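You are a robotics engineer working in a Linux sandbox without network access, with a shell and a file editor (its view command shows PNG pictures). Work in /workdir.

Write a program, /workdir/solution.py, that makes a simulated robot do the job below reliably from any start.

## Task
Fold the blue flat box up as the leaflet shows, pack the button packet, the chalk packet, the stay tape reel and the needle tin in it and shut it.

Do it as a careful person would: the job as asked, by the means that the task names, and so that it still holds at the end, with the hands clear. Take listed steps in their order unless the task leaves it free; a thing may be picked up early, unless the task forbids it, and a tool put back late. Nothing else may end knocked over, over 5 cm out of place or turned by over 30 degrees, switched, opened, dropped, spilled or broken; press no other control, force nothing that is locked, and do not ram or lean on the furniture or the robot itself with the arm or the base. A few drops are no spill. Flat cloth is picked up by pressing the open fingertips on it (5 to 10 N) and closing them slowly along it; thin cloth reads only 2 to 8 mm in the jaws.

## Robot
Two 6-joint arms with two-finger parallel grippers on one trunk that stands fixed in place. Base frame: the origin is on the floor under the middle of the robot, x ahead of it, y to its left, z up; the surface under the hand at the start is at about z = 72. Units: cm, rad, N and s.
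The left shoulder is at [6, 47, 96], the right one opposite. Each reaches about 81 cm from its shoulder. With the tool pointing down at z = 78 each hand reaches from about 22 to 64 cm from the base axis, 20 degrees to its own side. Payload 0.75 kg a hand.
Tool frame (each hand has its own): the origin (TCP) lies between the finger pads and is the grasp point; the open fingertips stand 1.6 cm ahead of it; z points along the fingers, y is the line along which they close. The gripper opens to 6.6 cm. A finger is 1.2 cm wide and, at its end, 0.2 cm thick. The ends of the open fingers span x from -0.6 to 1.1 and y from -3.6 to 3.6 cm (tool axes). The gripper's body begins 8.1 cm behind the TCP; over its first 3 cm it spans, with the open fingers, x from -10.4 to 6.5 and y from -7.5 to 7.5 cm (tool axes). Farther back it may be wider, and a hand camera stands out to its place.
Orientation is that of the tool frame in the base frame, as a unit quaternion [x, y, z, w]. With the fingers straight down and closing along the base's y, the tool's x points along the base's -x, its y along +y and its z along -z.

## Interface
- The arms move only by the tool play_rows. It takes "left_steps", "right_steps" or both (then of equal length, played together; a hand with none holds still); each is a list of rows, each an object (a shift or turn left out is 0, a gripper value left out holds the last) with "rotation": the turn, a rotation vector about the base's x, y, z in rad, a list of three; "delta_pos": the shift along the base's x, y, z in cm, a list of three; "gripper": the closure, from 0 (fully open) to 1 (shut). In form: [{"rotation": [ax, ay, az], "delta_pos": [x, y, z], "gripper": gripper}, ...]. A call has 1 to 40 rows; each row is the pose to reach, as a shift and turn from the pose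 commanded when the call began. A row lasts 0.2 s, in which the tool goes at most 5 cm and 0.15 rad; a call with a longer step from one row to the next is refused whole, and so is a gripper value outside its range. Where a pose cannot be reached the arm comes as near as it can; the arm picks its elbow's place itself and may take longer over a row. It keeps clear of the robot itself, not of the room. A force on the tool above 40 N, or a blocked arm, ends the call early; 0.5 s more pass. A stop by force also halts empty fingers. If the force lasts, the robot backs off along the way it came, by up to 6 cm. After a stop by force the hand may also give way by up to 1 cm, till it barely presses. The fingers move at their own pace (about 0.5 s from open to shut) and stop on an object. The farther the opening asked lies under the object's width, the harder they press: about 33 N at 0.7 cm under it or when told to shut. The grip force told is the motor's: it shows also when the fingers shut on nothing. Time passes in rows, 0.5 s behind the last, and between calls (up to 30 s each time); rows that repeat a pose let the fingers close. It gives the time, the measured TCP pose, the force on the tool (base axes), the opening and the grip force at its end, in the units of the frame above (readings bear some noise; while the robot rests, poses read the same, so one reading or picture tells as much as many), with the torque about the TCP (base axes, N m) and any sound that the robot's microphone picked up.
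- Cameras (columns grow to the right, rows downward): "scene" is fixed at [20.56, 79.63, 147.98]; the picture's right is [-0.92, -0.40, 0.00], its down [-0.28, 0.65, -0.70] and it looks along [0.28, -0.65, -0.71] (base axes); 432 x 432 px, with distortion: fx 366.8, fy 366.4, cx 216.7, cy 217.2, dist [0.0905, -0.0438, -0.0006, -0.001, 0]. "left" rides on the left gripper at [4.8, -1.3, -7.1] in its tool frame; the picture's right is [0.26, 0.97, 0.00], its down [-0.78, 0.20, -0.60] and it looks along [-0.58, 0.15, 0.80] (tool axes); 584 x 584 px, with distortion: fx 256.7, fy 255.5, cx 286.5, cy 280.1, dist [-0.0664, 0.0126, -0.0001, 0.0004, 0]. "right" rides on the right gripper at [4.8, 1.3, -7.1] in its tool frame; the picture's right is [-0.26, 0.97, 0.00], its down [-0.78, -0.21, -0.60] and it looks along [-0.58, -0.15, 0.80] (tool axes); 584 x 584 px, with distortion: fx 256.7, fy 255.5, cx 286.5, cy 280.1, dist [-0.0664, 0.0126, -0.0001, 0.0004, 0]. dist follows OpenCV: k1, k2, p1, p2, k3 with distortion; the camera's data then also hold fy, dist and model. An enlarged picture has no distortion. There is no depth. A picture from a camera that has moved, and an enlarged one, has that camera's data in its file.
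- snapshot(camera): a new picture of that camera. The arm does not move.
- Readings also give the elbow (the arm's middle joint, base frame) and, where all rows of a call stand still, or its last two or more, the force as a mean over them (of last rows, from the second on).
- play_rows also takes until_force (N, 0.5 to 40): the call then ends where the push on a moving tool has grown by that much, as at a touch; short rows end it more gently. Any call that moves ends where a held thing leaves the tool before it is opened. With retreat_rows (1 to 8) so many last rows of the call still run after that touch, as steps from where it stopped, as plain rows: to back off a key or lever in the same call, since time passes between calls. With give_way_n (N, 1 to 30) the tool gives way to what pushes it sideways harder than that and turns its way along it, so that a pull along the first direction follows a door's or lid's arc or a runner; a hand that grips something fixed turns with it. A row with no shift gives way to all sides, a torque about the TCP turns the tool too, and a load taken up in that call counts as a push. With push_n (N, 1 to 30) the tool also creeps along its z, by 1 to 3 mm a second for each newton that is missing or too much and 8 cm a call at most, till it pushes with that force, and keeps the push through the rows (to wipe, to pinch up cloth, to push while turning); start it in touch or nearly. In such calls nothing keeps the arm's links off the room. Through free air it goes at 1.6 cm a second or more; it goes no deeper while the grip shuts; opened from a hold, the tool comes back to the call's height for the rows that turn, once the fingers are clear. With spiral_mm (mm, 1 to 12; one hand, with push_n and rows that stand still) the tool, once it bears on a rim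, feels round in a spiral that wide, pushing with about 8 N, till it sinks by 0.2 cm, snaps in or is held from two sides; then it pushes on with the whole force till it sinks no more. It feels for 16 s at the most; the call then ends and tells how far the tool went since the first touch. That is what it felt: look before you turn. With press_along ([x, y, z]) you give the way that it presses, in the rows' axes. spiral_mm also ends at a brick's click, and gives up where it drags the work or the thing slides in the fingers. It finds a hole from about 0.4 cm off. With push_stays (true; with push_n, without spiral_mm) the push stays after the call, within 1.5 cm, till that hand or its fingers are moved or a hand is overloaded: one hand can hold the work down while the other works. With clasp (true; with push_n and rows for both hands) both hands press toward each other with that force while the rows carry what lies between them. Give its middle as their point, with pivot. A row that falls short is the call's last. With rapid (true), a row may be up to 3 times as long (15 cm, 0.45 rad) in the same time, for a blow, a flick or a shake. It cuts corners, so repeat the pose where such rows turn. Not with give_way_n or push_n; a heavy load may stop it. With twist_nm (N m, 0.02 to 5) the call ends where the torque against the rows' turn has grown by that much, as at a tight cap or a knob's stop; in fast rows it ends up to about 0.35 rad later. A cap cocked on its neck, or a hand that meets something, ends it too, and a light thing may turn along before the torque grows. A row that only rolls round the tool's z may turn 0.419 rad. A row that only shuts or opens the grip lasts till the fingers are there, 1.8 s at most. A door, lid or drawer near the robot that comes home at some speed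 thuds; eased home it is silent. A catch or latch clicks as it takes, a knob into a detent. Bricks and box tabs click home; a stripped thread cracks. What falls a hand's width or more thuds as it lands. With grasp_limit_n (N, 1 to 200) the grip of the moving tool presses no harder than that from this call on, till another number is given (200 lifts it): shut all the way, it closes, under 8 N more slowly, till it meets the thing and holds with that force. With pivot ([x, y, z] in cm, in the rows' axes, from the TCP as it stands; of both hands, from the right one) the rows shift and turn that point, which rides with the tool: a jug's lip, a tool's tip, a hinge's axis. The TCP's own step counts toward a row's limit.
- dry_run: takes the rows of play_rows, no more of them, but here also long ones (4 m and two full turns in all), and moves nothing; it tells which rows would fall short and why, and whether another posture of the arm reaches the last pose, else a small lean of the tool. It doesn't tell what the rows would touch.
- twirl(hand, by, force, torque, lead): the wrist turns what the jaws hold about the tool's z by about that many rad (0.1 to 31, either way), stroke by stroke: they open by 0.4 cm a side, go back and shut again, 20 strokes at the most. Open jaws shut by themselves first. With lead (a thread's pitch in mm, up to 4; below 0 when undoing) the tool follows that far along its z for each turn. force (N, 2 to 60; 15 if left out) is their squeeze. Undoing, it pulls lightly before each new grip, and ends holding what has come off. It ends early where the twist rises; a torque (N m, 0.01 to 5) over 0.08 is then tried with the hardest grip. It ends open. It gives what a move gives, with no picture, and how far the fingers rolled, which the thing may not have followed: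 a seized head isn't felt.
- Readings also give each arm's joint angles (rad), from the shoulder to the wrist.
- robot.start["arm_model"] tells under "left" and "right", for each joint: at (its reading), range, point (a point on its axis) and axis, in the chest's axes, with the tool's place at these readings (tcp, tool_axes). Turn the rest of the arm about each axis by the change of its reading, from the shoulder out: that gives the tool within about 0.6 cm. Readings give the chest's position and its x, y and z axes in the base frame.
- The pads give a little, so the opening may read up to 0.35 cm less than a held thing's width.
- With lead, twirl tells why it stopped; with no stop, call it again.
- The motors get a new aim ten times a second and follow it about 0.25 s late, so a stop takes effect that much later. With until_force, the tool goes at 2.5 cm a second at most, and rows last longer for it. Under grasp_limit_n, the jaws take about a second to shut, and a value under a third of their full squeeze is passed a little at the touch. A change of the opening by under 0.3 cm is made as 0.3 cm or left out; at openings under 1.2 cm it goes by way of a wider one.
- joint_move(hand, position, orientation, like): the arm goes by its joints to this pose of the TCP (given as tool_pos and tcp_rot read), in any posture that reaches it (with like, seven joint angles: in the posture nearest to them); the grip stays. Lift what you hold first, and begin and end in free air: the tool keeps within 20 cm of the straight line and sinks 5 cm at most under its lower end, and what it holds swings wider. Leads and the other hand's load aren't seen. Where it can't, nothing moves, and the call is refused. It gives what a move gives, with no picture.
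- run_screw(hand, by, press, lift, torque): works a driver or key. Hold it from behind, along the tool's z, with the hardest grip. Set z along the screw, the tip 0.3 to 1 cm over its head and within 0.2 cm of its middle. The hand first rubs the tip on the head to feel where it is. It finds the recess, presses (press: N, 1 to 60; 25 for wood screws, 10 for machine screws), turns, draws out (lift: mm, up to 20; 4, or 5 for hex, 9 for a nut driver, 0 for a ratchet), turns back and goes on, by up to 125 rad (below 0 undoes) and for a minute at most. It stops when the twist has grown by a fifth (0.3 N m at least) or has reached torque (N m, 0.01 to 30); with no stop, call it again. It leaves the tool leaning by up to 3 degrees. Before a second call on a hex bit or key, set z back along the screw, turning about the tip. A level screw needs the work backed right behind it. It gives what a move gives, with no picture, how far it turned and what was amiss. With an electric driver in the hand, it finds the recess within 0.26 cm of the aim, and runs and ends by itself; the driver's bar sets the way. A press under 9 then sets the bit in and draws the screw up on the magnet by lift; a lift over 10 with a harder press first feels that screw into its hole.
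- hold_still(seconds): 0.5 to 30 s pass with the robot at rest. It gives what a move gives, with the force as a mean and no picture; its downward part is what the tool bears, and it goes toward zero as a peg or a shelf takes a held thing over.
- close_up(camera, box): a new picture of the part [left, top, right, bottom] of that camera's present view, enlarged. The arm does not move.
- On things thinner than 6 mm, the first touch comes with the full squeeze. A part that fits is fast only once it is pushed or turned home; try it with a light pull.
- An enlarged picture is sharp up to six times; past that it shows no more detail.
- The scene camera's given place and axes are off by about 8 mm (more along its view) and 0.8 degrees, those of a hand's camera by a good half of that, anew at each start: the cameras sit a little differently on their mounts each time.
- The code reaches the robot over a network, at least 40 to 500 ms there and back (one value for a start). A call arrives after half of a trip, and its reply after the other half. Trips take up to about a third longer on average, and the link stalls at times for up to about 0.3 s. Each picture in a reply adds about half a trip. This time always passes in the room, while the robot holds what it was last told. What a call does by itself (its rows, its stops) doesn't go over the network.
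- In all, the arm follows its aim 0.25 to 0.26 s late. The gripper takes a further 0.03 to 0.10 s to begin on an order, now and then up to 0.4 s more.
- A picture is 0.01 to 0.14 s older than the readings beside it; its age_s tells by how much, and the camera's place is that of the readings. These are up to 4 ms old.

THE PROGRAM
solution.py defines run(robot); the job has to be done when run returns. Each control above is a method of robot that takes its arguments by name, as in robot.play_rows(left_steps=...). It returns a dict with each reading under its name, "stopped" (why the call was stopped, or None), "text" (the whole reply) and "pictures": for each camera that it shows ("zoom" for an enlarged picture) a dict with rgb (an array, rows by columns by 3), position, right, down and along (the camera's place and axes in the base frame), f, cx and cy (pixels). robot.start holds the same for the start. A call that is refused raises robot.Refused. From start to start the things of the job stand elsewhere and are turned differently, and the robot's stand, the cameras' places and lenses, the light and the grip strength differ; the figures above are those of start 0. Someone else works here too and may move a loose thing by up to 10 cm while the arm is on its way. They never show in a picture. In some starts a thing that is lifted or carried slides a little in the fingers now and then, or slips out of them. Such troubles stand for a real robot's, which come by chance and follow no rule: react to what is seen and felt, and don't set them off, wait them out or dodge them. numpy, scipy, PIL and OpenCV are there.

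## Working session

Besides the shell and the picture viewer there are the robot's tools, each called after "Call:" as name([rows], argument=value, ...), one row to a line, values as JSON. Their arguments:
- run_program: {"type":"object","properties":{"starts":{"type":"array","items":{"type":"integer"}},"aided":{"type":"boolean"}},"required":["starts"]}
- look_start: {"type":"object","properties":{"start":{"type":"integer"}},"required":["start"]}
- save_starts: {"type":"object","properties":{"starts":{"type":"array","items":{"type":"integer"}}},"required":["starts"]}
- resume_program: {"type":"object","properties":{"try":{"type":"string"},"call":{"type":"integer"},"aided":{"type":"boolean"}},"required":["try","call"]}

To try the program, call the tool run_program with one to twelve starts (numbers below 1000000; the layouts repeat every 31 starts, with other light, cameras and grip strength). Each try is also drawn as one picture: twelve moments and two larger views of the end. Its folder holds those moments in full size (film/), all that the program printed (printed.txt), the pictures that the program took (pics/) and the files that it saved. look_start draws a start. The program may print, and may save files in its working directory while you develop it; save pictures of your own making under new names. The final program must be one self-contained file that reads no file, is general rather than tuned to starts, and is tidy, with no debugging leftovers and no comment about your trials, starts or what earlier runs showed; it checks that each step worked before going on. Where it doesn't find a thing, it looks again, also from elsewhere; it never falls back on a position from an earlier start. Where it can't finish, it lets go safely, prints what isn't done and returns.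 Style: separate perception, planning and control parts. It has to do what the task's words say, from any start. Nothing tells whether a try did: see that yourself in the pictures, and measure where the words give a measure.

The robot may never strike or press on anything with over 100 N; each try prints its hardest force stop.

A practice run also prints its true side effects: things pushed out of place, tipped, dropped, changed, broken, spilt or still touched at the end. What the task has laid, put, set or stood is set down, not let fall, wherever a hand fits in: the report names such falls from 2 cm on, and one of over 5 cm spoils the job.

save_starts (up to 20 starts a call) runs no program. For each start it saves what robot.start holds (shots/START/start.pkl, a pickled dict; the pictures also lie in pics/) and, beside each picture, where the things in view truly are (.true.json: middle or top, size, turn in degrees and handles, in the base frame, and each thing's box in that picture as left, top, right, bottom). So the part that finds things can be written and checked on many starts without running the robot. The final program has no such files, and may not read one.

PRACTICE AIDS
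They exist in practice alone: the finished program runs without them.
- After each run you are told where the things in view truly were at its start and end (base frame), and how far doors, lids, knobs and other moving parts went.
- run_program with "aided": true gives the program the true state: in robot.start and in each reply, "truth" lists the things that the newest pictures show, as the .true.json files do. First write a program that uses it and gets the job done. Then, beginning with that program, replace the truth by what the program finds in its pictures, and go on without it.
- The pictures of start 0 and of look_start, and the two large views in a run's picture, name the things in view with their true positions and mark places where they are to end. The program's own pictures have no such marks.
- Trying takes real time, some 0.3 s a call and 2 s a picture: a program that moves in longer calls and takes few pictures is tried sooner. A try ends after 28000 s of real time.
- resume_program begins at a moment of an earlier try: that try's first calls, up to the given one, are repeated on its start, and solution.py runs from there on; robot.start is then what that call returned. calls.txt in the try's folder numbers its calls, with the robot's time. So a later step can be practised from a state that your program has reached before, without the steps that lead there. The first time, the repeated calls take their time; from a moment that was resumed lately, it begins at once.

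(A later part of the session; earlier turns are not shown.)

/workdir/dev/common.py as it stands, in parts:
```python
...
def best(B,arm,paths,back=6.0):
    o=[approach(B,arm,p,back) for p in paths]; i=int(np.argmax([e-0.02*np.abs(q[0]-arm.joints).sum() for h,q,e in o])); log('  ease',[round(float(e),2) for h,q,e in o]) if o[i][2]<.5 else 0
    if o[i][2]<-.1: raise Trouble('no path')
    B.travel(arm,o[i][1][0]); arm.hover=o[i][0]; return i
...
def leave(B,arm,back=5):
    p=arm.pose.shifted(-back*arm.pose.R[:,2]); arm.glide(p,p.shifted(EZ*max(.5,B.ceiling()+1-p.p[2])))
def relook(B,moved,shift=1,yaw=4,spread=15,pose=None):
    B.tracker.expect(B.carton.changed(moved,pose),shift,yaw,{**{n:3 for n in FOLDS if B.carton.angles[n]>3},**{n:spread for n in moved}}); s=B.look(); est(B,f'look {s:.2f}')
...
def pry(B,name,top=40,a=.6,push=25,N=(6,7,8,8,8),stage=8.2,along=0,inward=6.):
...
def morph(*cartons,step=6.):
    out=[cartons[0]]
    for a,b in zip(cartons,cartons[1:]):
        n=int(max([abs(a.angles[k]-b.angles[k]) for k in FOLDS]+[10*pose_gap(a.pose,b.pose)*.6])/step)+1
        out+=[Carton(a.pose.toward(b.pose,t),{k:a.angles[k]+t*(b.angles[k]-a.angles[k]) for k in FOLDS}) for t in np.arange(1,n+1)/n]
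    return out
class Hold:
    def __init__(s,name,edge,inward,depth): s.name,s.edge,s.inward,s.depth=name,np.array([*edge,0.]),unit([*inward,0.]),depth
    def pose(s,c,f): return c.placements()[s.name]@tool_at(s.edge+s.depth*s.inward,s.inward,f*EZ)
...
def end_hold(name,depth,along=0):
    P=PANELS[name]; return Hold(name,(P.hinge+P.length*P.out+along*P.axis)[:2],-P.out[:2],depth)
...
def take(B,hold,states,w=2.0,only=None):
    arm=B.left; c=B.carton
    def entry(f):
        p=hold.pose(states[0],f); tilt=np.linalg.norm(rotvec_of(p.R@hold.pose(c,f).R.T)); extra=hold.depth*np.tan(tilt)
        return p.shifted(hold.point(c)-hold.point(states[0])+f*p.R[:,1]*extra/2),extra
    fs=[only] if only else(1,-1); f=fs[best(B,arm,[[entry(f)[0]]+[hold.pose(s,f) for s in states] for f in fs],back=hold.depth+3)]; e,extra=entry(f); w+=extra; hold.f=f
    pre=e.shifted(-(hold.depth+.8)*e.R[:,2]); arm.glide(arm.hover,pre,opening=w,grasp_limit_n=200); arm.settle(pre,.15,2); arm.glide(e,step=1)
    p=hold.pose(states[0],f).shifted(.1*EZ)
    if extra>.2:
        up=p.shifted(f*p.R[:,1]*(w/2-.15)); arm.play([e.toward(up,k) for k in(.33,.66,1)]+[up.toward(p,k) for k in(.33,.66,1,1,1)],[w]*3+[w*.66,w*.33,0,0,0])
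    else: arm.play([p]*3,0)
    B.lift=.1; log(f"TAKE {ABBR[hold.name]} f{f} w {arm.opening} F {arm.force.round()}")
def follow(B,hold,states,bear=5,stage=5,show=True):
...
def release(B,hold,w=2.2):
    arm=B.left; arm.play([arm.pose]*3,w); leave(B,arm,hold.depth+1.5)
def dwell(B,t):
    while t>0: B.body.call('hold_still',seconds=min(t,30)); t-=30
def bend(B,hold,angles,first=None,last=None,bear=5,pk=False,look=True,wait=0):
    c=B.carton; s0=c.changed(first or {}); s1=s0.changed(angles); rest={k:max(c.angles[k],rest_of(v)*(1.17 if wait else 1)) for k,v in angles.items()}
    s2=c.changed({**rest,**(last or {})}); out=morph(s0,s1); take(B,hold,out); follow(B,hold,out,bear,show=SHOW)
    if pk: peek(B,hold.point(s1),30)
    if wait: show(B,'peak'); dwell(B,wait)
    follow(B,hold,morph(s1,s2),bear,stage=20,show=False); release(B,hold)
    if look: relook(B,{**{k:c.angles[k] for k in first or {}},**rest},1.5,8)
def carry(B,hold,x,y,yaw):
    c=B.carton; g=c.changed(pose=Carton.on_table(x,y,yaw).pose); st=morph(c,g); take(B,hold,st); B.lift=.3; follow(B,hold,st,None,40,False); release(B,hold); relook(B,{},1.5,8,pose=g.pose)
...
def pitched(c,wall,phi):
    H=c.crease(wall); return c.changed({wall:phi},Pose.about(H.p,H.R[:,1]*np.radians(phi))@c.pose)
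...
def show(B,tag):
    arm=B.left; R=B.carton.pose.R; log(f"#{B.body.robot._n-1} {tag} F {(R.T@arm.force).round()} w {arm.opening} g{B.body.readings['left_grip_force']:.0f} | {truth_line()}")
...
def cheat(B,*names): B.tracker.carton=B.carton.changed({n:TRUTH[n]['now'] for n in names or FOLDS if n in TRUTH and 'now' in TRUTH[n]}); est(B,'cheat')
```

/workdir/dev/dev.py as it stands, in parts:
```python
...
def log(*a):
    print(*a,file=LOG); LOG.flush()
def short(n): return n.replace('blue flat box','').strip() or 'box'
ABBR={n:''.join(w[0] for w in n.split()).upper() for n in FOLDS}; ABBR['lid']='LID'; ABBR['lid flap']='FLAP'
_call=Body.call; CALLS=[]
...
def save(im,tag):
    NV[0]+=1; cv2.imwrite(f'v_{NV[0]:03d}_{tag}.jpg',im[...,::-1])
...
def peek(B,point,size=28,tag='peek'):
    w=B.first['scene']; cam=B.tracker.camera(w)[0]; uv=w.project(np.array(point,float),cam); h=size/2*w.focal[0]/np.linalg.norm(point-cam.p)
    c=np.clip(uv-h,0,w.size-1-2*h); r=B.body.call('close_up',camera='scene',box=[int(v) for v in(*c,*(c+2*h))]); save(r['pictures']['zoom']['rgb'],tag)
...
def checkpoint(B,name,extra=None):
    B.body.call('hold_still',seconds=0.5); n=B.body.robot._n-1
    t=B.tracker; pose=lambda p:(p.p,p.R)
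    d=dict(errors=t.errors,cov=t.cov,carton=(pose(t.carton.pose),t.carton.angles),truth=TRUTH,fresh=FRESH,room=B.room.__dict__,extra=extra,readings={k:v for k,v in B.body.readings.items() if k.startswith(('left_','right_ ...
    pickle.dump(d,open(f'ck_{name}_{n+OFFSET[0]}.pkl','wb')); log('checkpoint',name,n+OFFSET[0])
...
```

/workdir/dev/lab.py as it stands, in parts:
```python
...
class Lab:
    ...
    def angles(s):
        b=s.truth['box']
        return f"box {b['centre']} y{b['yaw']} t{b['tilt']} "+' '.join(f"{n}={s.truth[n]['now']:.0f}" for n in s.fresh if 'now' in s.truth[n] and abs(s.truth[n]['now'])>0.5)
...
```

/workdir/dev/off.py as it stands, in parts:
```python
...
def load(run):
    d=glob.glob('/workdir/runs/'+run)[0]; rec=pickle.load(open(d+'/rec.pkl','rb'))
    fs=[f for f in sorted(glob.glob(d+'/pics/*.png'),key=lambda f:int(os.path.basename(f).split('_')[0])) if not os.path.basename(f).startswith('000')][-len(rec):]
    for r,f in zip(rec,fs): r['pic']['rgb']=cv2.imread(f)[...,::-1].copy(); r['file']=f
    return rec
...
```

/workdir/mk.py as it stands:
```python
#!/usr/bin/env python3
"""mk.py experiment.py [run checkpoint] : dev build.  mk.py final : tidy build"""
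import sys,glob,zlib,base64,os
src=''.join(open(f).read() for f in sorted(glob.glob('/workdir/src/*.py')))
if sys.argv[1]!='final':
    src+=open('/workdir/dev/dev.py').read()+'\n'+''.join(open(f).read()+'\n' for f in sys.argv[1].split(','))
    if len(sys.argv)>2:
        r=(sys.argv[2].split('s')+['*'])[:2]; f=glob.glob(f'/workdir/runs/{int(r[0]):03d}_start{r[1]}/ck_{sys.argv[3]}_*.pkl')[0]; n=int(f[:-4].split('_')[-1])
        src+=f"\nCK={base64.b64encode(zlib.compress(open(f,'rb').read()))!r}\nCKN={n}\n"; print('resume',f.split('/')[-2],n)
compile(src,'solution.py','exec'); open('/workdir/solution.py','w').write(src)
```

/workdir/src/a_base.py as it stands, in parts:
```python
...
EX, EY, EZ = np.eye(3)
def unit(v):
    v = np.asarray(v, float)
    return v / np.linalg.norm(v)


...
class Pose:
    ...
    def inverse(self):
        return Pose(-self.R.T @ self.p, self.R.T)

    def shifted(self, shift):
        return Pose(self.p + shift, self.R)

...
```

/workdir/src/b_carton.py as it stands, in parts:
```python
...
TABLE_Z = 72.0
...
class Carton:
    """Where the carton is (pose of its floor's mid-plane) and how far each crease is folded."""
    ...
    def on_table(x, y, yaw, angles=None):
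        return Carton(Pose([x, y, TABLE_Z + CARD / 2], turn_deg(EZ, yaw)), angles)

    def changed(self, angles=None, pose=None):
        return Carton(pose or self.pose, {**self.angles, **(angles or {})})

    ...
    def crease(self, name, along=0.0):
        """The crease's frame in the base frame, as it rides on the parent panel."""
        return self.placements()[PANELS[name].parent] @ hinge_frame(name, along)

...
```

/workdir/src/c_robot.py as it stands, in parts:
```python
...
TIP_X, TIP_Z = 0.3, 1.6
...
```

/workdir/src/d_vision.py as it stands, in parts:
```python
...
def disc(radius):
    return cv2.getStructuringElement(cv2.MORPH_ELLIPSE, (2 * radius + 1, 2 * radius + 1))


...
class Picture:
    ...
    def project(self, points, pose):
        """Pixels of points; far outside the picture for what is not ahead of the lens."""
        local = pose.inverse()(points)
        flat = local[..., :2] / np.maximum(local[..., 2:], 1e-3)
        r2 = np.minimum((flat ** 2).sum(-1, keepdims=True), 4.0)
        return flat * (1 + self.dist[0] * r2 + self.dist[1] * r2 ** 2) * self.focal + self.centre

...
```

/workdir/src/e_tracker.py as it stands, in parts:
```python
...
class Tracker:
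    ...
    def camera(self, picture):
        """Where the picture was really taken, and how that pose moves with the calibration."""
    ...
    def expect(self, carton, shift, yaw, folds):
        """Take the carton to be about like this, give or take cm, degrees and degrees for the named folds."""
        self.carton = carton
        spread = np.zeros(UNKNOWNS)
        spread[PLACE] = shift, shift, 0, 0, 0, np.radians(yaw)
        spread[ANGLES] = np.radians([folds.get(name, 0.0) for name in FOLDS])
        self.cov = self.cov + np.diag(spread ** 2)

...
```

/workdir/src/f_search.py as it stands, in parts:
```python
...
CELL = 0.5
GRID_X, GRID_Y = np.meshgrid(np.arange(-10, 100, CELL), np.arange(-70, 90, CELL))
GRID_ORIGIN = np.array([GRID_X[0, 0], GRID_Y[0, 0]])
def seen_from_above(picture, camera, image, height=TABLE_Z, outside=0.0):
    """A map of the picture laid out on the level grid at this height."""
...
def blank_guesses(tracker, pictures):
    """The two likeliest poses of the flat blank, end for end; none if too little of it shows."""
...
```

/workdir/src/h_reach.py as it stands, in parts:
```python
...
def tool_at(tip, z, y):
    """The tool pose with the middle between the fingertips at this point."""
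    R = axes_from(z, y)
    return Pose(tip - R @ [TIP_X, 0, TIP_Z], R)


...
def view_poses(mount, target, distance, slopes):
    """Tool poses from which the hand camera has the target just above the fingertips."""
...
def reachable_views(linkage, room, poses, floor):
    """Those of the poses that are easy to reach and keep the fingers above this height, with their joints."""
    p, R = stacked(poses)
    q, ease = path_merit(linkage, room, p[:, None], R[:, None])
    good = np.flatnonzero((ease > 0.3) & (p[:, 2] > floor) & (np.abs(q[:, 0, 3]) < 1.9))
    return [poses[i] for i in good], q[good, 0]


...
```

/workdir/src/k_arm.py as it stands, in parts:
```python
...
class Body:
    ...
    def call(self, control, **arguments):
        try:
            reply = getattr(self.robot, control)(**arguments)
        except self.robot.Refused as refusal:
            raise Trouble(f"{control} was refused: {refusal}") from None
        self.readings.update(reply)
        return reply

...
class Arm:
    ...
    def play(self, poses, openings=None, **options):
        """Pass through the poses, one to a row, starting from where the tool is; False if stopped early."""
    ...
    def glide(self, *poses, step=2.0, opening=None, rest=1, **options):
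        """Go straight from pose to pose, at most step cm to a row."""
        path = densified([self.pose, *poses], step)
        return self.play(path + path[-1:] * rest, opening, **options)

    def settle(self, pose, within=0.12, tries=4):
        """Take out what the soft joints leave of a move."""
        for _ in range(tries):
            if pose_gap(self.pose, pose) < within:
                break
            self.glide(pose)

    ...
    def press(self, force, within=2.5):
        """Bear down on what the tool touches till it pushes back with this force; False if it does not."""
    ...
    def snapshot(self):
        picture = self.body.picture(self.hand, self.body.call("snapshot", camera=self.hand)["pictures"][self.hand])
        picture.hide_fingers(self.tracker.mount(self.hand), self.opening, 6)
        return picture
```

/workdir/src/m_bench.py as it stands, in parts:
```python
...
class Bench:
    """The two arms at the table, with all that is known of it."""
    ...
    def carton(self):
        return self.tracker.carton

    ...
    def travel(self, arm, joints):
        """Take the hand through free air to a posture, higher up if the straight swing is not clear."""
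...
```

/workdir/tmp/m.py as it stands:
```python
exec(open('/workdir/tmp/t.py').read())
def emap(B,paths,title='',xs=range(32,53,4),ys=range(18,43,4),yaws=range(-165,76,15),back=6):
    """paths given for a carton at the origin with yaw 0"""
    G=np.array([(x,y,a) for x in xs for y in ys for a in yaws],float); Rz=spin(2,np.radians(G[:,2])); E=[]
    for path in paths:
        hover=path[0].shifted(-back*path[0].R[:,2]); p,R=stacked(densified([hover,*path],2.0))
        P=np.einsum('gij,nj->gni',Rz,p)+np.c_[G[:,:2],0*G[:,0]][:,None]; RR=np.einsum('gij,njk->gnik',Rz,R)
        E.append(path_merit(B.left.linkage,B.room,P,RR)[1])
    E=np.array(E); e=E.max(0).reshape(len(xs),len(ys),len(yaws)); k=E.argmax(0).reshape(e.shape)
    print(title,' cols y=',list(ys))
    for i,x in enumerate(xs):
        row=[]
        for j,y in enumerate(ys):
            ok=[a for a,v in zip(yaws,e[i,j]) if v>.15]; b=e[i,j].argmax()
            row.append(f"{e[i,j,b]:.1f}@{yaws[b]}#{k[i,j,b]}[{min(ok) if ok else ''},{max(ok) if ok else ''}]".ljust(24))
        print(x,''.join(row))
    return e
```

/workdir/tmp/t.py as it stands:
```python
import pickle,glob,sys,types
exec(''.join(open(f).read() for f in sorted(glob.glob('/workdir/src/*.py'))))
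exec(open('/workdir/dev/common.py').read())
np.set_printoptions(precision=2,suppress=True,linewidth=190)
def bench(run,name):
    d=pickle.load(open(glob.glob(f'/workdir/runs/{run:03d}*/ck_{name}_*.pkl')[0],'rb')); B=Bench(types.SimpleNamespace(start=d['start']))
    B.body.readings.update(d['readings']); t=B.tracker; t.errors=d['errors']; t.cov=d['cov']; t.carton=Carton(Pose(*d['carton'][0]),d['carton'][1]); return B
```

```bash
cd /workdir && cat > dev/x.py <<'E'
def experiment(B):
    arm=B.left; H=B.carton.crease('front wall'); I=H.inverse()
    P=lambda f:H@tool_at(np.array([-.6,0,5.3]),-EZ,f*EY)
    f=(1,-1)[best(B,arm,[[P(f)] for f in(1,-1)],back=4)]
    arm.glide(P(f).shifted(.4*EZ),opening=1.5); arm.settle(P(f).shifted(.3*EZ),.15,2); show(B,'above')
    for F in(10,20,28,35):
        arm.press(F*EZ,2.5); show(B,f'press {F} {I(arm.pose([TIP_X,0,TIP_Z]))}')
    peek(B,H([-2,0,2]),24)
    for k in range(3): dwell(B,10); show(B,'dwell')
    leave(B,arm,3); show(B,'left'); dwell(B,10); show(B,'later'); checkpoint(B,'locked')
    B.tracker.expect(B.carton,.1,.5,{}); 
    mount=B.tracker.mount('left'); tgt=H([-.8,5,0.3]); 
    poses,qs=reachable_views(arm.linkage,B.room,view_poses(mount,tgt,18,(45,)),TABLE_Z+7)
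    i=np.argmin([(p@mount).p@H.R[:,0] for p in poses]); B.travel(arm,qs[i]); pic=arm.snapshot(); uv=pic.project(tgt,B.tracker.camera(pic)[0])
    save(B.body.call('close_up',camera='left',box=[int(v) for v in(*(uv-70),*(uv+70))])['pictures']['zoom']['rgb'],'slot')
E
./mk.py dev/common.py,dev/over.py,dev/x.py 47 locked
```

```text
resume 047_start19 341
```

Call:
resume_program(try="047_start19", call=341, aided=true)

```text
start 19: the program ran to its end; ended at 636 s after 26 calls; force stops 0; side effects: none; picture: runs/048_start19/film.png
truly, at the start (base frame, cm): blue flat box middle [36.4, 19.9, 72.1], turned -59.0 degrees; button packet middle [41.5, -10.7, 73.6], turned -169.0 degrees; blue flat box inside top [36.5, 20.0, 72.3], turned -59.0 degrees; chalk packet middle [34.7, -20.9, 73.6], turned -169.0 degrees; stay tape reel middle [33.0, -12.4, 73.6], turned -169.0 degrees; needle tin middle [43.2, -19.2, 73.6], turned -169.0 degrees; blue flat box right side middle [42.2, 10.0, 72.1], turned to 0.0 degrees (shut 90.0, open 0.0); blue flat box front wall middle [28.0, 14.9, 72.1], turned to -0.0 degrees (shut 90.0, open 0.0); blue flat box back wall middle [44.8, 24.9, 72.1], turned to -0.0 degrees (shut 90.0, open 0.0); blue flat box right back ear middle [50.6, 15.0, 72.1], turned to 0.0 degrees (shut 90.0, open 0.0); blue flat box right front ear middle [33.6, 4.9, 72.1], turned to -0.0 degrees (shut 90.0, open 0.0); blue flat box wall top middle [25.6, 13.5, 72.1], turned to -0.0 degrees (shut 90.0, open 0.0); blue flat box left side middle [30.5, 29.8, 72.1], turned to 0.0 degrees (shut 90.0, open 0.0); blue flat box inner wall middle [23.4, 12.2, 72.1], turned to 0.0 degrees (shut 90.0, open 0.0); blue flat box left back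 ear middle [38.9, 34.7, 72.1], turned to 0.0 degrees (shut 90.0, open 0.0); blue flat box left front ear middle [21.9, 24.7, 72.1], turned to -0.0 degrees (shut 90.0, open 0.0)
truly, at the end (base frame, cm): blue flat box middle [36.4, 30.3, 72.2], turned -23.0 degrees; button packet middle [41.5, -10.7, 73.6], turned -169.0 degrees; blue flat box inside top [36.5, 30.5, 72.3], turned -23.0 degrees; chalk packet middle [34.7, -20.9, 73.6], turned -169.0 degrees; stay tape reel middle [33.0, -12.4, 73.6], turned -169.0 degrees; needle tin middle [43.2, -19.2, 73.6], turned -169.0 degrees; blue flat box right side middle [44.9, 26.7, 74.5], turned to 89.2 degrees (shut 90.0, open 0.0); blue flat box right front ear middle [39.4, 21.3, 74.5], turned to 89.6 degrees (shut 90.0, open 0.0); blue flat box wall top middle [33.6, 23.8, 76.9], turned to 90.3 degrees (shut 90.0, open 0.0); blue flat box inner wall middle [33.8, 24.2, 74.5], turned to 88.8 degrees (shut 90.0, open 0.0); blue flat box right back ear middle [45.7, 35.0, 74.5], turned to 71.0 degrees (shut 90.0, open 0.0); blue flat box front wall middle [33.5, 23.5, 74.5], turned to 89.4 degrees (shut 90.0, open 0.0); blue flat box back wall middle [40.3, 39.3, 72.2], turned to 0.0 degrees (shut 90.0, open 0.0); blue flat box left side middle [28.0, 34.0, 74.5], turned to 89.2 degrees (shut 90.0, open 0.0); blue flat box left back ear middle [33.5, 40.1, 74.5], turned to 74.0 degrees (shut 90.0, open 0.0); blue flat box right lid wing middle [53.7, 43.9, 72.2], turned to 1.0 degrees (shut 90.0, open 0.0)
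truly, parts that move: blue flat box right side turns from 90 (shut) to 0 (open) degrees: 0 at the start, 0 to 89.2 on the way, 89.2 at the end; blue flat box front wall turns from 90 (shut) to 0 (open) degrees: -0 at the start, -0 to 90.5 on the way, 89.4 at the end; blue flat box back wall turns from 90 (shut) to 0 (open) degrees: -0 at the start, -1.2 to -0 on the way, 0 at the end; blue flat box right back ear turns from 90 (shut) to 0 (open) degrees: 0 at the start, 0 to 71.1 on the way, 71 at the end; blue flat box right front ear turns from 90 (shut) to 0 (open) degrees: -0 at the start, -0 to 89.6 on the way, 89.6 at the end; blue flat box wall top turns from 90 (shut) to 0 (open) degrees: -0 at the start, -0 to 90.3 on the way, 90.3 at the end; blue flat box left side turns from 90 (shut) to 0 (open) degrees: 0 at the start, 0 to 89.2 on the way, 89.2 at the end; blue flat box inner wall turns from 90 (shut) to 0 (open) degrees: 0 at the start, 0 to 108.3 on the way, 88.8 at the end
```

```bash
cd /workdir && ./sheet.py v_ -c 2 -s 500
```

```text
#4 above F [1. 0. 1.] w 1.54 g0 | T(37.4,29.4,-23) FW=90 WT=76 IW=102 LS=89 LFE=90 LBE=74 RS=89 RBE=71
   ! 8 play_rows  ['heard: click, click']
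#9 press 10 [-0.44  0.05  5.08] F [-1. -0.  9.] w 1.52 g0 | T(37.4,29.4,-23) FW=90 WT=81 IW=98 LS=89 LFE=90 LBE=74 RS=89 RBE=71
#13 press 20 [-0.47  0.05  5.02] F [-1.  1. 19.] w 1.52 g0 | T(37.4,29.4,-23) FW=90 WT=87 IW=92 LS=89 LFE=90 LBE=74 RS=89 RBE=71
#14 press 28 [-0.51  0.05  4.98] F [ 1. -1. 26.] w 1.52 g0 | T(37.4,29.4,-23) FW=90 WT=90 IW=89 LS=89 LFE=90 LBE=74 RS=89 RBE=71
#16 press 35 [-0.52  0.06  4.98] F [-1. -0. 36.] w 1.52 g0 | T(37.4,29.4,-23) FW=90 WT=90 IW=89 LS=89 LFE=90 LBE=74 RS=89 RBE=71
#18 dwell F [-1.  1. 36.] w 1.52 g0 | T(37.4,29.4,-23) FW=90 WT=90 IW=89 LS=89 LFE=90 LBE=74 RS=89 RBE=71
#19 dwell F [-1.  0. 37.] w 1.56 g1 | T(37.4,29.4,-23) FW=90 WT=90 IW=89 LS=89 LFE=90 LBE=74 RS=89 RBE=71
#20 dwell F [-1.  0. 37.] w 1.56 g1 | T(37.4,29.4,-23) FW=90 WT=90 IW=89 LS=89 LFE=90 LBE=74 RS=89 RBE=71
#21 left F [ 4. -1. -4.] w 1.54 g0 | T(36.4,30.3,-23) FW=89 WT=90 IW=89 LS=89 LFE=90 LBE=74 RS=89 RBE=71
#22 later F [ 3. -1. -3.] w 1.54 g0 | T(36.4,30.3,-23) FW=89 WT=90 IW=89 LS=89 LFE=90 LBE=74 RS=89 RBE=71
checkpoint locked 364
end #26 clock 636.0 real 96

/workdir/runs/048_start19 2
```

View /workdir/tmp/s.png

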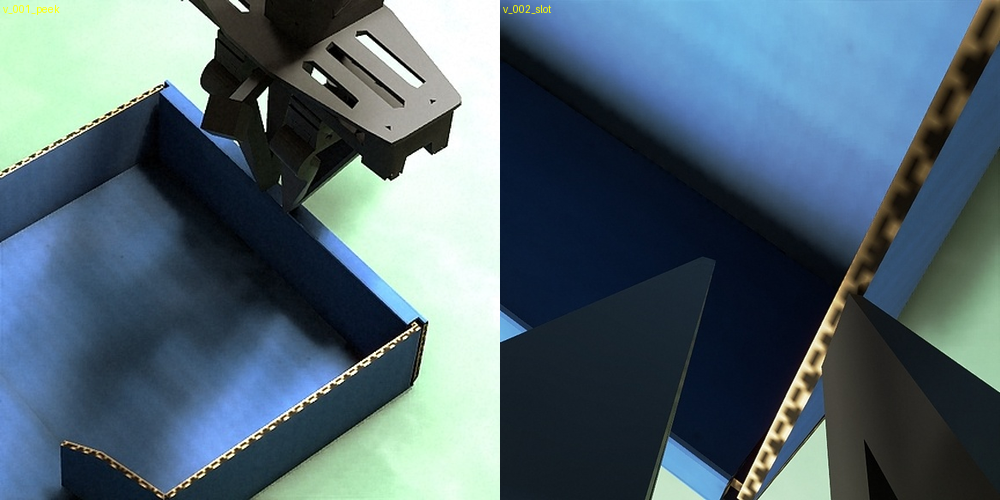

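```bash
cd /workdir && python3 - <<'E'
import json,glob,numpy as np,pickle
C=pickle.load(open('runs/048_start19/calls.pkl','rb')); print({k:v for k,v in C[8][2].items() if not k.startswith(('left','right','chest','text'))})
for s in range(20):
    T={}
    for f in glob.glob(f'shots/{s}/pics/*.true.json'):
        d=json.load(open(f)); d=d if isinstance(d,list) else d.get('things',d)
        for t in d: T[t['name']]=t
    if s==0: print([ (n,{k:v for k,v in t.items() if k in('centre','size','yaw')}) for n,t in T.items() if 'flat box' not in n])
    g=lambda n:np.array(T[n]['centre'][:2]).round() if n in T else None
    its=[g(n) for n in('button packet','chalk packet','stay tape reel','needle tin')]; ok=[i for i in its if i is not None]
    print(s,'box',g('blue flat box'),T.get('blue flat box',{}).get('yaw'),'board',np.mean(ok,0).round(),T.get('button packet',{}).get('yaw'),'dR',[int(np.hypot(*(i-[6,-47]))) for i in ok],'dL',[int(np.hypot(*(i-[6,47]))) for i in ok])
E
python3 - <<'E'
from PIL import Image
W=Image.new('RGB',(5*300,4*300))
for s in range(20): W.paste(Image.open(f'/workdir/shots/{s}/pics/000_scene.png').resize((300,300)),((s%5)*300,(s//5)*300))
W.save('/workdir/tmp/s.png')
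E
```

```text
{'stopped': None, 'clock': 583.0}
[('button packet', {'centre': [59.9, -22.7, 73.6], 'size': [5.2, 3.8, 1.7], 'yaw': 144.0}), ('chalk packet', {'centre': [47.9, -24.5, 73.6], 'size': [4.8, 4.2, 1.7], 'yaw': 144.0}), ('stay tape reel', {'centre': [53.0, -17.6, 73.6], 'size': [4.4, 4.4, 1.7], 'yaw': 144.0}), ('needle tin', {'centre': [54.8, -29.6, 73.6], 'size': [4.1, 4.1, 1.7], 'yaw': 144.0}), ('trimmings board', {'centre': [53.9, -23.6, 72.4], 'size': [17.0, 17.0, 0.8], 'yaw': 144.0})]
0 box [44. 20.] 26.0 board [ 54. -24.] 144.0 dR [59, 47, 55, 51] dL [88, 82, 80, 91]
1 box [29. 12.] -90.0 board [ 40. -18.] -68.0 dR [42, 47, 39, 50] dL [69, 78, 77, 70]
2 box [42. 27.] -20.0 board [ 37. -12.] -166.0 dR [52, 41, 46, 48] dL [63, 69, 61, 71]
3 box [40. 34.] 31.0 board [40. -9.] -127.0 dR [55, 47, 46, 55] dL [59, 71, 63, 68]
4 box [35. 21.] 29.0 board [ 32. -10.] -75.0 dR [45, 46, 38, 51] dL [57, 67, 67, 59]
5 box [42. 19.] -25.0 board [ 40. -24.] -119.0 dR [43, 39, 35, 47] dL [72, 85, 77, 79]
6 box [50. 35.] 25.0 board [45. -0.] -64.0 dR [59, 62, 55, 66] dL [55, 65, 64, 58]
7 box [36. 27.] -66.0 board [ 36. -16.] -164.0 dR [48, 36, 40, 44] dL [66, 74, 65, 74]
8 box [32. 28.] -14.0 board [40.  0.] 98.0 dR [58, 58, 63, 52] dL [63, 51, 55, 59]
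9 box [50. 28.] 4.0 board [45. -6.] 4.0 dR [50, 62, 57, 57] dL [66, 64, 72, 59]
10 box [36. 34.] -107.0 board [37.  2.] 104.0 dR [58, 59, 64, 52] dL [60, 48, 51, 57]
11 box [39. 26.] 14.0 board [ 43. -13.] -63.0 dR [47, 53, 44, 55] dL [65, 75, 74, 66]
12 box [27. 33.] -71.0 board [30.  4.] -101.0 dR [59, 53, 50, 61] dL [43, 55, 50, 49]
13 box [33. 23.] -115.0 board [ 36. -12.] 154.0 dR [51, 41, 50, 43] dL [67, 65, 60, 72]
14 box [29. 27.] -19.0 board [35. -4.] -177.0 dR [57, 45, 53, 51] dL [57, 61, 53, 64]
15 box [39. 12.] -16.0 board [ 38. -20.] 172.0 dR [47, 35, 42, 41] dL [72, 75, 68, 80]
16 box [38. 11.] -20.0 board [ 36. -22.] 87.0 dR [39, 39, 45, 33] dL [80, 69, 73, 77]
17 box [41. 21.] -23.0 board [ 45. -11.] -93.0 dR [53, 53, 46, 59] dL [64, 76, 70, 69]
18 box [51. 22.] 12.0 board [ 54. -10.] 149.0 dR [65, 54, 62, 57] dL [77, 72, 69, 79]
19 box [36. 20.] -59.0 board [ 38. -16.] -169.0 dR [50, 38, 44, 46] dL [68, 73, 64, 75]
```

View /workdir/tmp/s.png

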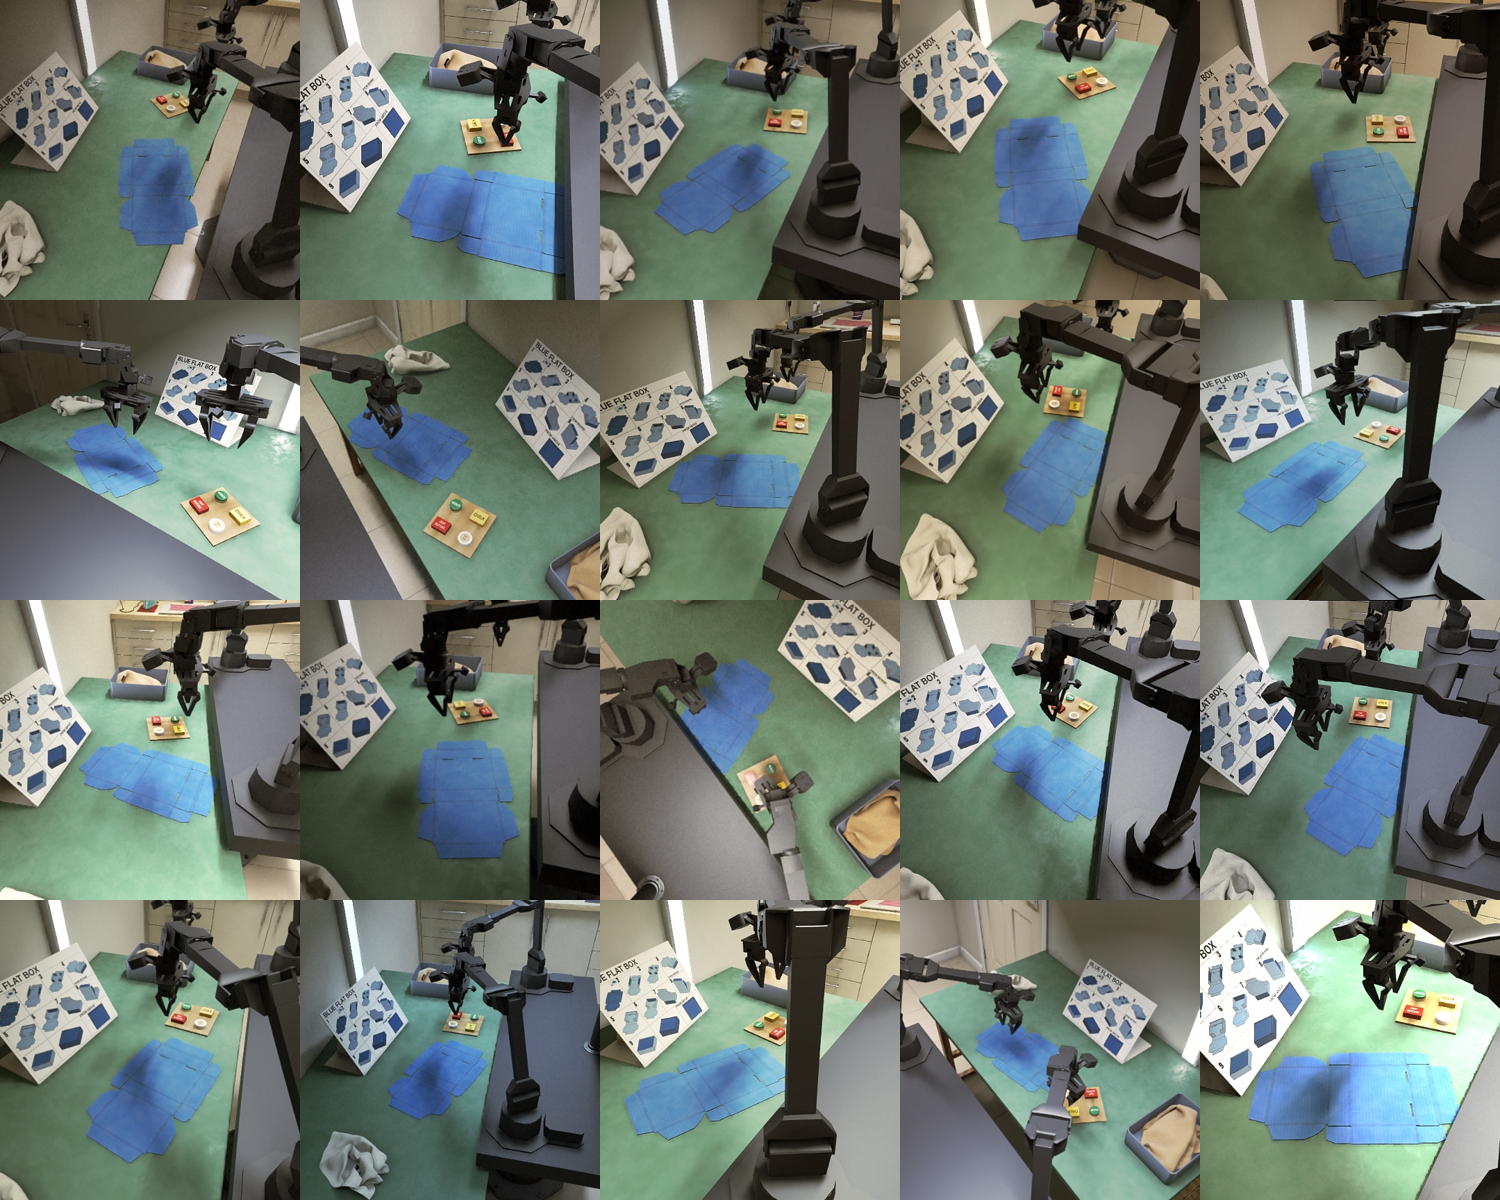

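```bash
cd /workdir
cat > tmp/u.py <<'E'
exec(open('/workdir/tmp/m.py').read())
B=bench(48,'locked'); c=B.carton.changed(pose=Carton.on_table(0,0,0).pose)
def bp(name,hold,a0,a1): return [[hold.pose(s,f) for s in morph(c.changed({name:a0}),c.changed({name:a1}))] for f in(1,-1)]
kw=dict(xs=range(24,53,4),ys=range(14,47,6),yaws=range(-180,180,15))
import io,contextlib
with contextlib.redirect_stdout(io.StringIO()):
    e=[emap(B,bp(n,end_hold(n,2.7,1.3*s),45,141),**kw) for n,s in(('left lid wing',1),('right lid wing',-1))]
def table(e,t):
    print(t,list(kw['ys'])); yaws=list(kw['yaws'])
    for i,x in enumerate(kw['xs']): print(x,''.join(f"{r.max():.1f}@{yaws[r.argmax()]}[{(r>.2).sum()}]".ljust(15) for r in e[i]))
table(np.minimum(*e),'both wings')
with contextlib.redirect_stdout(io.StringIO()):
    e=emap(B,bp('lid flap',end_hold('lid flap',2.7),45,141),**kw)
    hold=Hold('front wall',(0,-12.1),(0,1),3.2)
    e2=emap(B,[[hold.pose(pitched(c,'back wall',a),f) for a in np.linspace(0,92,12)] for f in(1,-1)],**kw)
table(e,'flap'); table(e2,'pitch')
print(end_hold('left lid wing',2.7,1.3).edge)
E
python3 tmp/u.py
```

```text
both wings [14, 20, 26, 32, 38, 44]
24 -0.9@-45[0]    -0.8@-45[0]    -0.1@-135[0]   0.3@-120[1]    0.6@-120[5]    0.6@-105[5]    
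28 -1.3@-45[0]    -0.9@-135[0]   -0.6@-135[0]   -0.2@-105[0]   0.3@-105[1]    0.4@-90[3]     
32 -1.5@-30[0]    -1.5@-150[0]   -1.0@-105[0]   -0.9@-90[0]    -0.4@-90[0]    0.1@-90[0]     
36 -1.9@90[0]     -1.9@-105[0]   -1.6@-90[0]    -1.2@-90[0]    -1.2@-90[0]    -1.2@-90[0]    
40 -1.4@90[0]     -1.4@90[0]     -1.4@90[0]     -1.4@90[0]     -1.4@90[0]     -1.4@90[0]     
44 -0.9@90[0]     -0.1@90[0]     -0.0@90[0]     -0.0@90[0]     -0.0@90[0]     -0.0@90[0]     
48 -0.0@75[0]     -0.0@75[0]     0.4@90[1]      0.6@90[1]      0.6@90[1]      0.6@90[1]      
52 0.4@60[1]      0.5@75[2]      0.8@75[2]      0.9@75[3]      0.8@75[4]      0.8@90[4]      
flap [14, 20, 26, 32, 38, 44]
24 0.9@-30[3]     0.9@-30[3]     0.8@-30[3]     0.6@-30[3]     0.4@-30[3]     0.3@-15[2]     
28 0.9@-15[3]     0.9@-15[3]     0.8@-15[3]     0.7@-15[3]     0.7@-15[3]     0.6@0[3]       
32 0.9@-15[3]     0.9@-15[3]     0.9@-15[3]     0.8@0[3]       0.8@0[2]       0.6@0[2]       
36 0.9@0[3]       0.9@0[3]       0.9@0[3]       0.9@0[3]       0.8@15[3]      0.9@15[3]      
40 0.8@0[3]       0.9@0[3]       0.9@0[3]       0.9@15[3]      0.9@15[2]      0.8@15[3]      
44 0.7@15[2]      0.8@15[3]      0.9@15[3]      0.9@15[3]      0.9@15[4]      0.7@15[4]      
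48 0.5@15[3]      0.7@15[3]      0.8@30[3]      0.9@30[3]      0.9@30[3]      0.9@30[3]      
52 0.4@30[2]      0.5@30[2]      0.7@30[4]      0.7@30[4]      0.8@30[5]      0.8@30[5]      
pitch [14, 20, 26, 32, 38, 44]
24 0.1@0[0]       0.1@0[0]       0.1@0[0]       0.1@0[0]       0.1@0[0]       0.1@-180[0]    
28 1.0@0[2]       1.0@0[2]       1.0@0[2]       1.0@0[2]       0.9@0[2]       0.6@0[3]       
32 1.0@-15[5]     1.0@-15[5]     1.0@0[4]       1.0@0[4]       0.9@15[4]      0.9@15[4]      
36 0.8@-15[4]     1.0@0[4]       1.0@0[4]       1.0@15[3]      1.0@15[4]      0.8@15[3]      
40 0.7@-15[5]     0.9@0[5]       1.0@0[5]       1.0@15[5]      1.0@15[6]      1.0@30[5]      
44 0.4@-15[2]     0.7@0[5]       0.9@0[6]       1.0@15[7]      1.0@15[7]      1.0@30[7]      
48 0.2@120[0]     0.5@120[4]     0.7@0[7]       0.8@15[8]      0.9@15[9]      0.8@150[9]     
52 -0.6@0[0]      0.0@0[0]       0.4@0[1]       0.5@0[1]       0.3@0[1]       0.1@0[0]       
[-12.6  20.3   0. ]
```

```bash
cd /workdir && python3 - <<'E'
s=open('dev/common.py').read()
s=s.replace("def __init__(s,name,edge,inward,depth): s.name,s.edge,s.inward,s.depth=name,np.array([*edge,0.]),unit([*inward,0.]),depth","def __init__(s,name,edge,inward,depth,thick=0.): s.name,s.edge,s.inward,s.depth,s.thick=name,np.array([*edge,thick/2]),unit([*inward,0.]),depth,thick")
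s=s.replace("w+=extra; hold.f=f","w+=extra+hold.thick; hold.f=f").replace("arm.play([arm.pose]*3,w); leave(B,arm,hold.depth+1.5)","arm.play([arm.pose]*3,w+hold.thick); leave(B,arm,hold.depth+1.5)")
s+='''
def wall_hold(depth=2.5,along=0): return Hold('front wall',(along,-12.1),(0,1),depth,.7)
def fold_flap(B,name,along,peak,wait):
    for k in range(5):
        if B.carton.angles[name]>14: break
        pry(B,name,32 if B.carton.angles[name]>5 else 40,along=along)
    if B.carton.angles[name]<40: bend(B,end_hold(name,1.5,along),{name:100},{name:45},{name:48})
    if peak>100: bend(B,end_hold(name,2.7,along),{name:peak},wait=wait,bear=7)
def pitch(B,wait=25):
    c=B.carton; hold=wall_hold(3.2); out=[pitched(c,'back wall',a) for a in np.linspace(0,92,17)]
    take(B,hold,out); follow(B,hold,out,14,2); dwell(B,wait)
    back=[pitched(c,'back wall',a) for a in np.linspace(92,0,14)]; B.lift=.3
    follow(B,hold,back,None,20); release(B,hold); relook(B,{'back wall':50},1.5,8)
'''
open('dev/common.py','w').write(s)
E
cat > dev/x.py <<'E'
def experiment(B):
    cheat(B)
    carry(B,wall_hold(),50,30,75); checkpoint(B,'p5')
    fold_flap(B,'left lid wing',1.3,141,25); fold_flap(B,'right lid wing',-1.3,141,25); checkpoint(B,'wings')
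    carry(B,wall_hold(),36,26,0); checkpoint(B,'p6')
    fold_flap(B,'lid flap',0,100,0); checkpoint(B,'flap')
    pitch(B); checkpoint(B,'back')
E
./mk.py dev/common.py,dev/over.py,dev/x.py 48 locked
```

```text
resume 048_start19 364
```

Call:
resume_program(try="048_start19", call=364, aided=true)

```text
start 19: the program ran to its end; ended at 720 s after 60 calls; force stops 0; side effects: none; picture: runs/049_start19/film.png
truly, at the start (base frame, cm): blue flat box middle [36.4, 19.9, 72.1], turned -59.0 degrees; button packet middle [41.5, -10.7, 73.6], turned -169.0 degrees; blue flat box inside top [36.5, 20.0, 72.3], turned -59.0 degrees; chalk packet middle [34.7, -20.9, 73.6], turned -169.0 degrees; stay tape reel middle [33.0, -12.4, 73.6], turned -169.0 degrees; needle tin middle [43.2, -19.2, 73.6], turned -169.0 degrees; blue flat box right side middle [42.2, 10.0, 72.1], turned to 0.0 degrees (shut 90.0, open 0.0); blue flat box front wall middle [28.0, 14.9, 72.1], turned to -0.0 degrees (shut 90.0, open 0.0); blue flat box back wall middle [44.8, 24.9, 72.1], turned to -0.0 degrees (shut 90.0, open 0.0); blue flat box right back ear middle [50.6, 15.0, 72.1], turned to 0.0 degrees (shut 90.0, open 0.0); blue flat box right front ear middle [33.6, 4.9, 72.1], turned to -0.0 degrees (shut 90.0, open 0.0); blue flat box wall top middle [25.6, 13.5, 72.1], turned to -0.0 degrees (shut 90.0, open 0.0); blue flat box left side middle [30.5, 29.8, 72.1], turned to 0.0 degrees (shut 90.0, open 0.0); blue flat box inner wall middle [23.4, 12.2, 72.1], turned to 0.0 degrees (shut 90.0, open 0.0); blue flat box left back ear middle [38.9, 34.7, 72.1], turned to 0.0 degrees (shut 90.0, open 0.0); blue flat box left front ear middle [21.9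, 24.7, 72.1], turned to -0.0 degrees (shut 90.0, open 0.0)
truly, at the end (base frame, cm): blue flat box middle [48.8, 29.3, 72.2], turned 70.0 degrees; button packet middle [41.5, -10.7, 73.6], turned -169.0 degrees; blue flat box inside top [48.6, 29.4, 72.3], turned 70.0 degrees; chalk packet middle [34.7, -20.9, 73.6], turned -169.0 degrees; stay tape reel middle [33.0, -12.4, 73.6], turned -169.0 degrees; needle tin middle [43.2, -19.2, 73.6], turned -169.0 degrees; blue flat box right back ear middle [43.6, 38.3, 74.5], turned to 70.9 degrees (shut 90.0, open 0.0); blue flat box left back ear middle [39.2, 25.7, 74.5], turned to 73.9 degrees (shut 90.0, open 0.0); blue flat box right side middle [51.9, 38.0, 74.5], turned to 89.2 degrees (shut 90.0, open 0.0); blue flat box back wall middle [39.6, 32.6, 72.2], turned to -0.0 degrees (shut 90.0, open 0.0); blue flat box wall top middle [55.4, 26.9, 76.9], turned to 89.2 degrees (shut 90.0, open 0.0); blue flat box left side middle [45.6, 20.7, 74.5], turned to 89.2 degrees (shut 90.0, open 0.0); blue flat box inner wall middle [55.1, 27.0, 74.5], turned to 89.9 degrees (shut 90.0, open 0.0); blue flat box front wall middle [55.8, 26.8, 74.5], turned to 89.4 degrees (shut 90.0, open 0.0); blue flat box lid middle [30.9, 35.8, 72.1], turned to 0.0 degrees (shut 90.0, open 0.0); blue flat box right lid wing middle [34.1, 45.7, 72.2], turned to 1.0 degrees (shut 90.0, open 0.0)
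truly, parts that move: blue flat box right side turns from 90 (shut) to 0 (open) degrees: 0 at the start, 0 to 89.2 on the way, 89.2 at the end; blue flat box front wall turns from 90 (shut) to 0 (open) degrees: -0 at the start, -0 to 89.8 on the way, 89.4 at the end; blue flat box back wall turns from 90 (shut) to 0 (open) degrees: -0 at the start, -0.8 to -0 on the way, -0 at the end; blue flat box right back ear turns from 90 (shut) to 0 (open) degrees: 0 at the start, 0 to 71 on the way, 70.9 at the end; blue flat box right front ear turns from 90 (shut) to 0 (open) degrees: -0 at the start, -0 to 89.6 on the way, 89.6 at the end; blue flat box wall top turns from 90 (shut) to 0 (open) degrees: -0 at the start, -0 to 90.4 on the way, 89.2 at the end; blue flat box left side turns from 90 (shut) to 0 (open) degrees: 0 at the start, 0 to 89.2 on the way, 89.2 at the end; blue flat box inner wall turns from 90 (shut) to 0 (open) degrees: 0 at the start, 0 to 102.5 on the way, 89.9 at the end
```

```bash
cd /workdir && ./sheet.py v_ | sed -e 's/LS=[0-9]* //g; s/RS=[0-9]* //g; s/[LR][FB]E=[0-9]* *//g; s/FW=[0-9]* //g; s/WT=[0-9]* //g; s/IW=[0-9]* *//g'
```

```text
#0 cheat E(37.6,29.3,-22.8) | T(36.4,30.3,-23) 
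  ease [-0.01, 0.04]
TAKE FW f-1 w 0.86 F [ 1. -2.  3.]
#11 look 0.58 E(48.9,28.4,72.9) | T(48.8,28.4,73) 
checkpoint p5 376
PRY LLW 1 in -1.08>[-0.94  0.26] out [ 3.97 -0.03] k0 M -0.59 F [ 8.  0. 25.] g6: 1/g0/-1.84/1,27/-0.9
#26 look 0.79 E(49.0,28.6,72.4) LLW=3 | T(48.8,28.6,72) 
PRY LLW 3 in -0.53>[-0.76  0.27] out [ 3.43 -0.02] k2 M -0.50 F [ 5. -2. 21.] g5: 7/g4/-0.04/7,31/-0.7 16/g6/-0.08/6,25/-0.7 6/g0/-1.58/3,17/-0.7
#42 look 0.71 E(49.0,29.1,71.6) LLW=7 | T(48.7,29.2,72) 
PRY LLW 7 in -0.86>[-0.87  0.27] out [ 3.6  -0.02] k1 M -0.51 F [ 6. -0. 20.] g4: 14/g4/-0.04/7,30/-0.9 23/g6/-0.10/6,25/-0.9 33/g6/-0.18/6,19/-0.9 42/g7/-0.30/6,24/-0.9
#60 look 0.84 E(48.9,29.3,70.2) LLW=18 | T(48.8,29.3,70) 
  ease [-0.14, -1.59]
Traceback (most recent call last):
  File "solution.py", line 1071, in run
    try: experiment(B)
         ~~~~~~~~~~^^^
  File "solution.py", line 1264, in experiment
    fold_flap(B,'left lid wing',1.3,141,25); fold_flap(B,'right lid wing',-1.3,141,25); checkpoint(B,'wings')
    ~~~~~~~~~^^^^^^^^^^^^^^^^^^^^^^^^^^^^^^
  File "solution.py", line 1223, in fold_flap
    if B.carton.angles[name]<40: bend(B,end_hold(name,1.5,along),{name:100},{name:45},{name:48})
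                                 ~~~~^^^^^^^^^^^^^^^^^^^^^^^^^^^^^^^^^^^^^^^^^^^^^^^^^^^^^^^^^^^
  File "solution.py", line 1166, in bend
    s2=c.changed({**rest,**(last or {})}); out=morph(s0,s1); take(B,hold,out); follow(B,hold,out,bear,show=SHOW)
                                                             ~~~~^^^^^^^^^^^^
  File "solution.py", line 1144, in take
    fs=[only] if only else(1,-1); f=fs[best(B,arm,[[entry(f)[0]]+[hold.pose(s,f) for s in states] for f in fs],back=hold.depth+3)]; e,extra=entry(f); w+=extra+hold.thick; hold.f=f
                                       ~~~~^^^^^^^^^^^^^^^^^^^^^^^^^^^^^^^^^^^^^^^^^^^^^^^^^^^^^^^^^^^^^^^^^^^^^^^^^^^^^^^^^^^^^^
  File "solution.py", line 1081, in best
    if o[i][2]<-.1: raise Trouble('no path')
                    ^^^^^^^^^^^^^^^^^^^^^^^^
<run_path>.Trouble: no path

end #60 clock 720.2 real 137

/workdir/runs/049_start19 0
```

```bash
cd /workdir && cat > src/g_table.py <<'E'


# ---------------------------------------------------------------- perception: the free table

def tints(rgb):
    """Colour without brightness: green against red, and yellow against blue."""
    red, green, blue = np.log(np.moveaxis(np.float32(rgb), -1, 0) + 8)
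    return np.stack([green - red, (red + green) / 2 - blue], -1)


def footprint(carton):
    mask = np.zeros(GRID_X.shape, np.uint8)
    for corners in carton.corners().values():
        cv2.fillConvexPoly(mask, np.int32((corners[:, :2] - GRID_ORIGIN) / CELL * 16), 1, shift=4)
    return mask


def bare_table(tracker, pictures):
    """The grid cells where the carton lies or some picture shows the colour that the table has round it."""
    under = footprint(tracker.carton)
    around = (cv2.dilate(under, disc(14)) > cv2.dilate(under, disc(3)))
    bare = cv2.dilate(under, disc(2))
    for picture in pictures:
        camera = tracker.camera(picture)[0]
        tint = seen_from_above(picture, camera, tints(picture.smooth))
        shown = seen_from_above(picture, camera, 1 - picture.hidden) > 0.9
        greenish = around & shown & (tint[..., 0] > 0.08)
        if greenish.sum() > 100:
            table = np.median(tint[greenish], 0)
            along, across = tint @ unit(table), tint @ unit([-table[1], table[0]])
            bare |= shown & (along > 0.35 * np.linalg.norm(table)) & (np.abs(across) < 0.6 * along)
    bare = cv2.morphologyEx(cv2.morphologyEx(bare, cv2.MORPH_CLOSE, disc(1)), cv2.MORPH_OPEN, disc(3))
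    labels = cv2.connectedComponents(bare)[1]
    return labels == np.median(labels[under > 0])
E
cat > tmp/v.py <<'E'
exec(open('/workdir/tmp/t.py').read())
import json
from PIL import Image
W=Image.new('RGB',(7*220,3*320))
for s in range(20):
    st=pickle.load(open(f'/workdir/shots/{s}/start.pkl','rb')); B=Bench(types.SimpleNamespace(start=st))
    g=blank_guesses(B.tracker,[B.first['scene'],B.first['left']]); B.tracker.carton=g[0]
    m=bare_table(B.tracker,[B.first['scene']]); im=seen_from_above(B.first['scene'],B.first['scene'].pose,B.first['scene'].rgb)
    cs,_=cv2.findContours(np.uint8(m),cv2.RETR_LIST,cv2.CHAIN_APPROX_NONE); cv2.drawContours(im,cs,-1,(255,0,255),1)
    W.paste(Image.fromarray(im[::-1]),((s%7)*220,(s//7)*320))
W.save('/workdir/tmp/s.png')
E
python3 tmp/v.py
```

```text
(no output)
```

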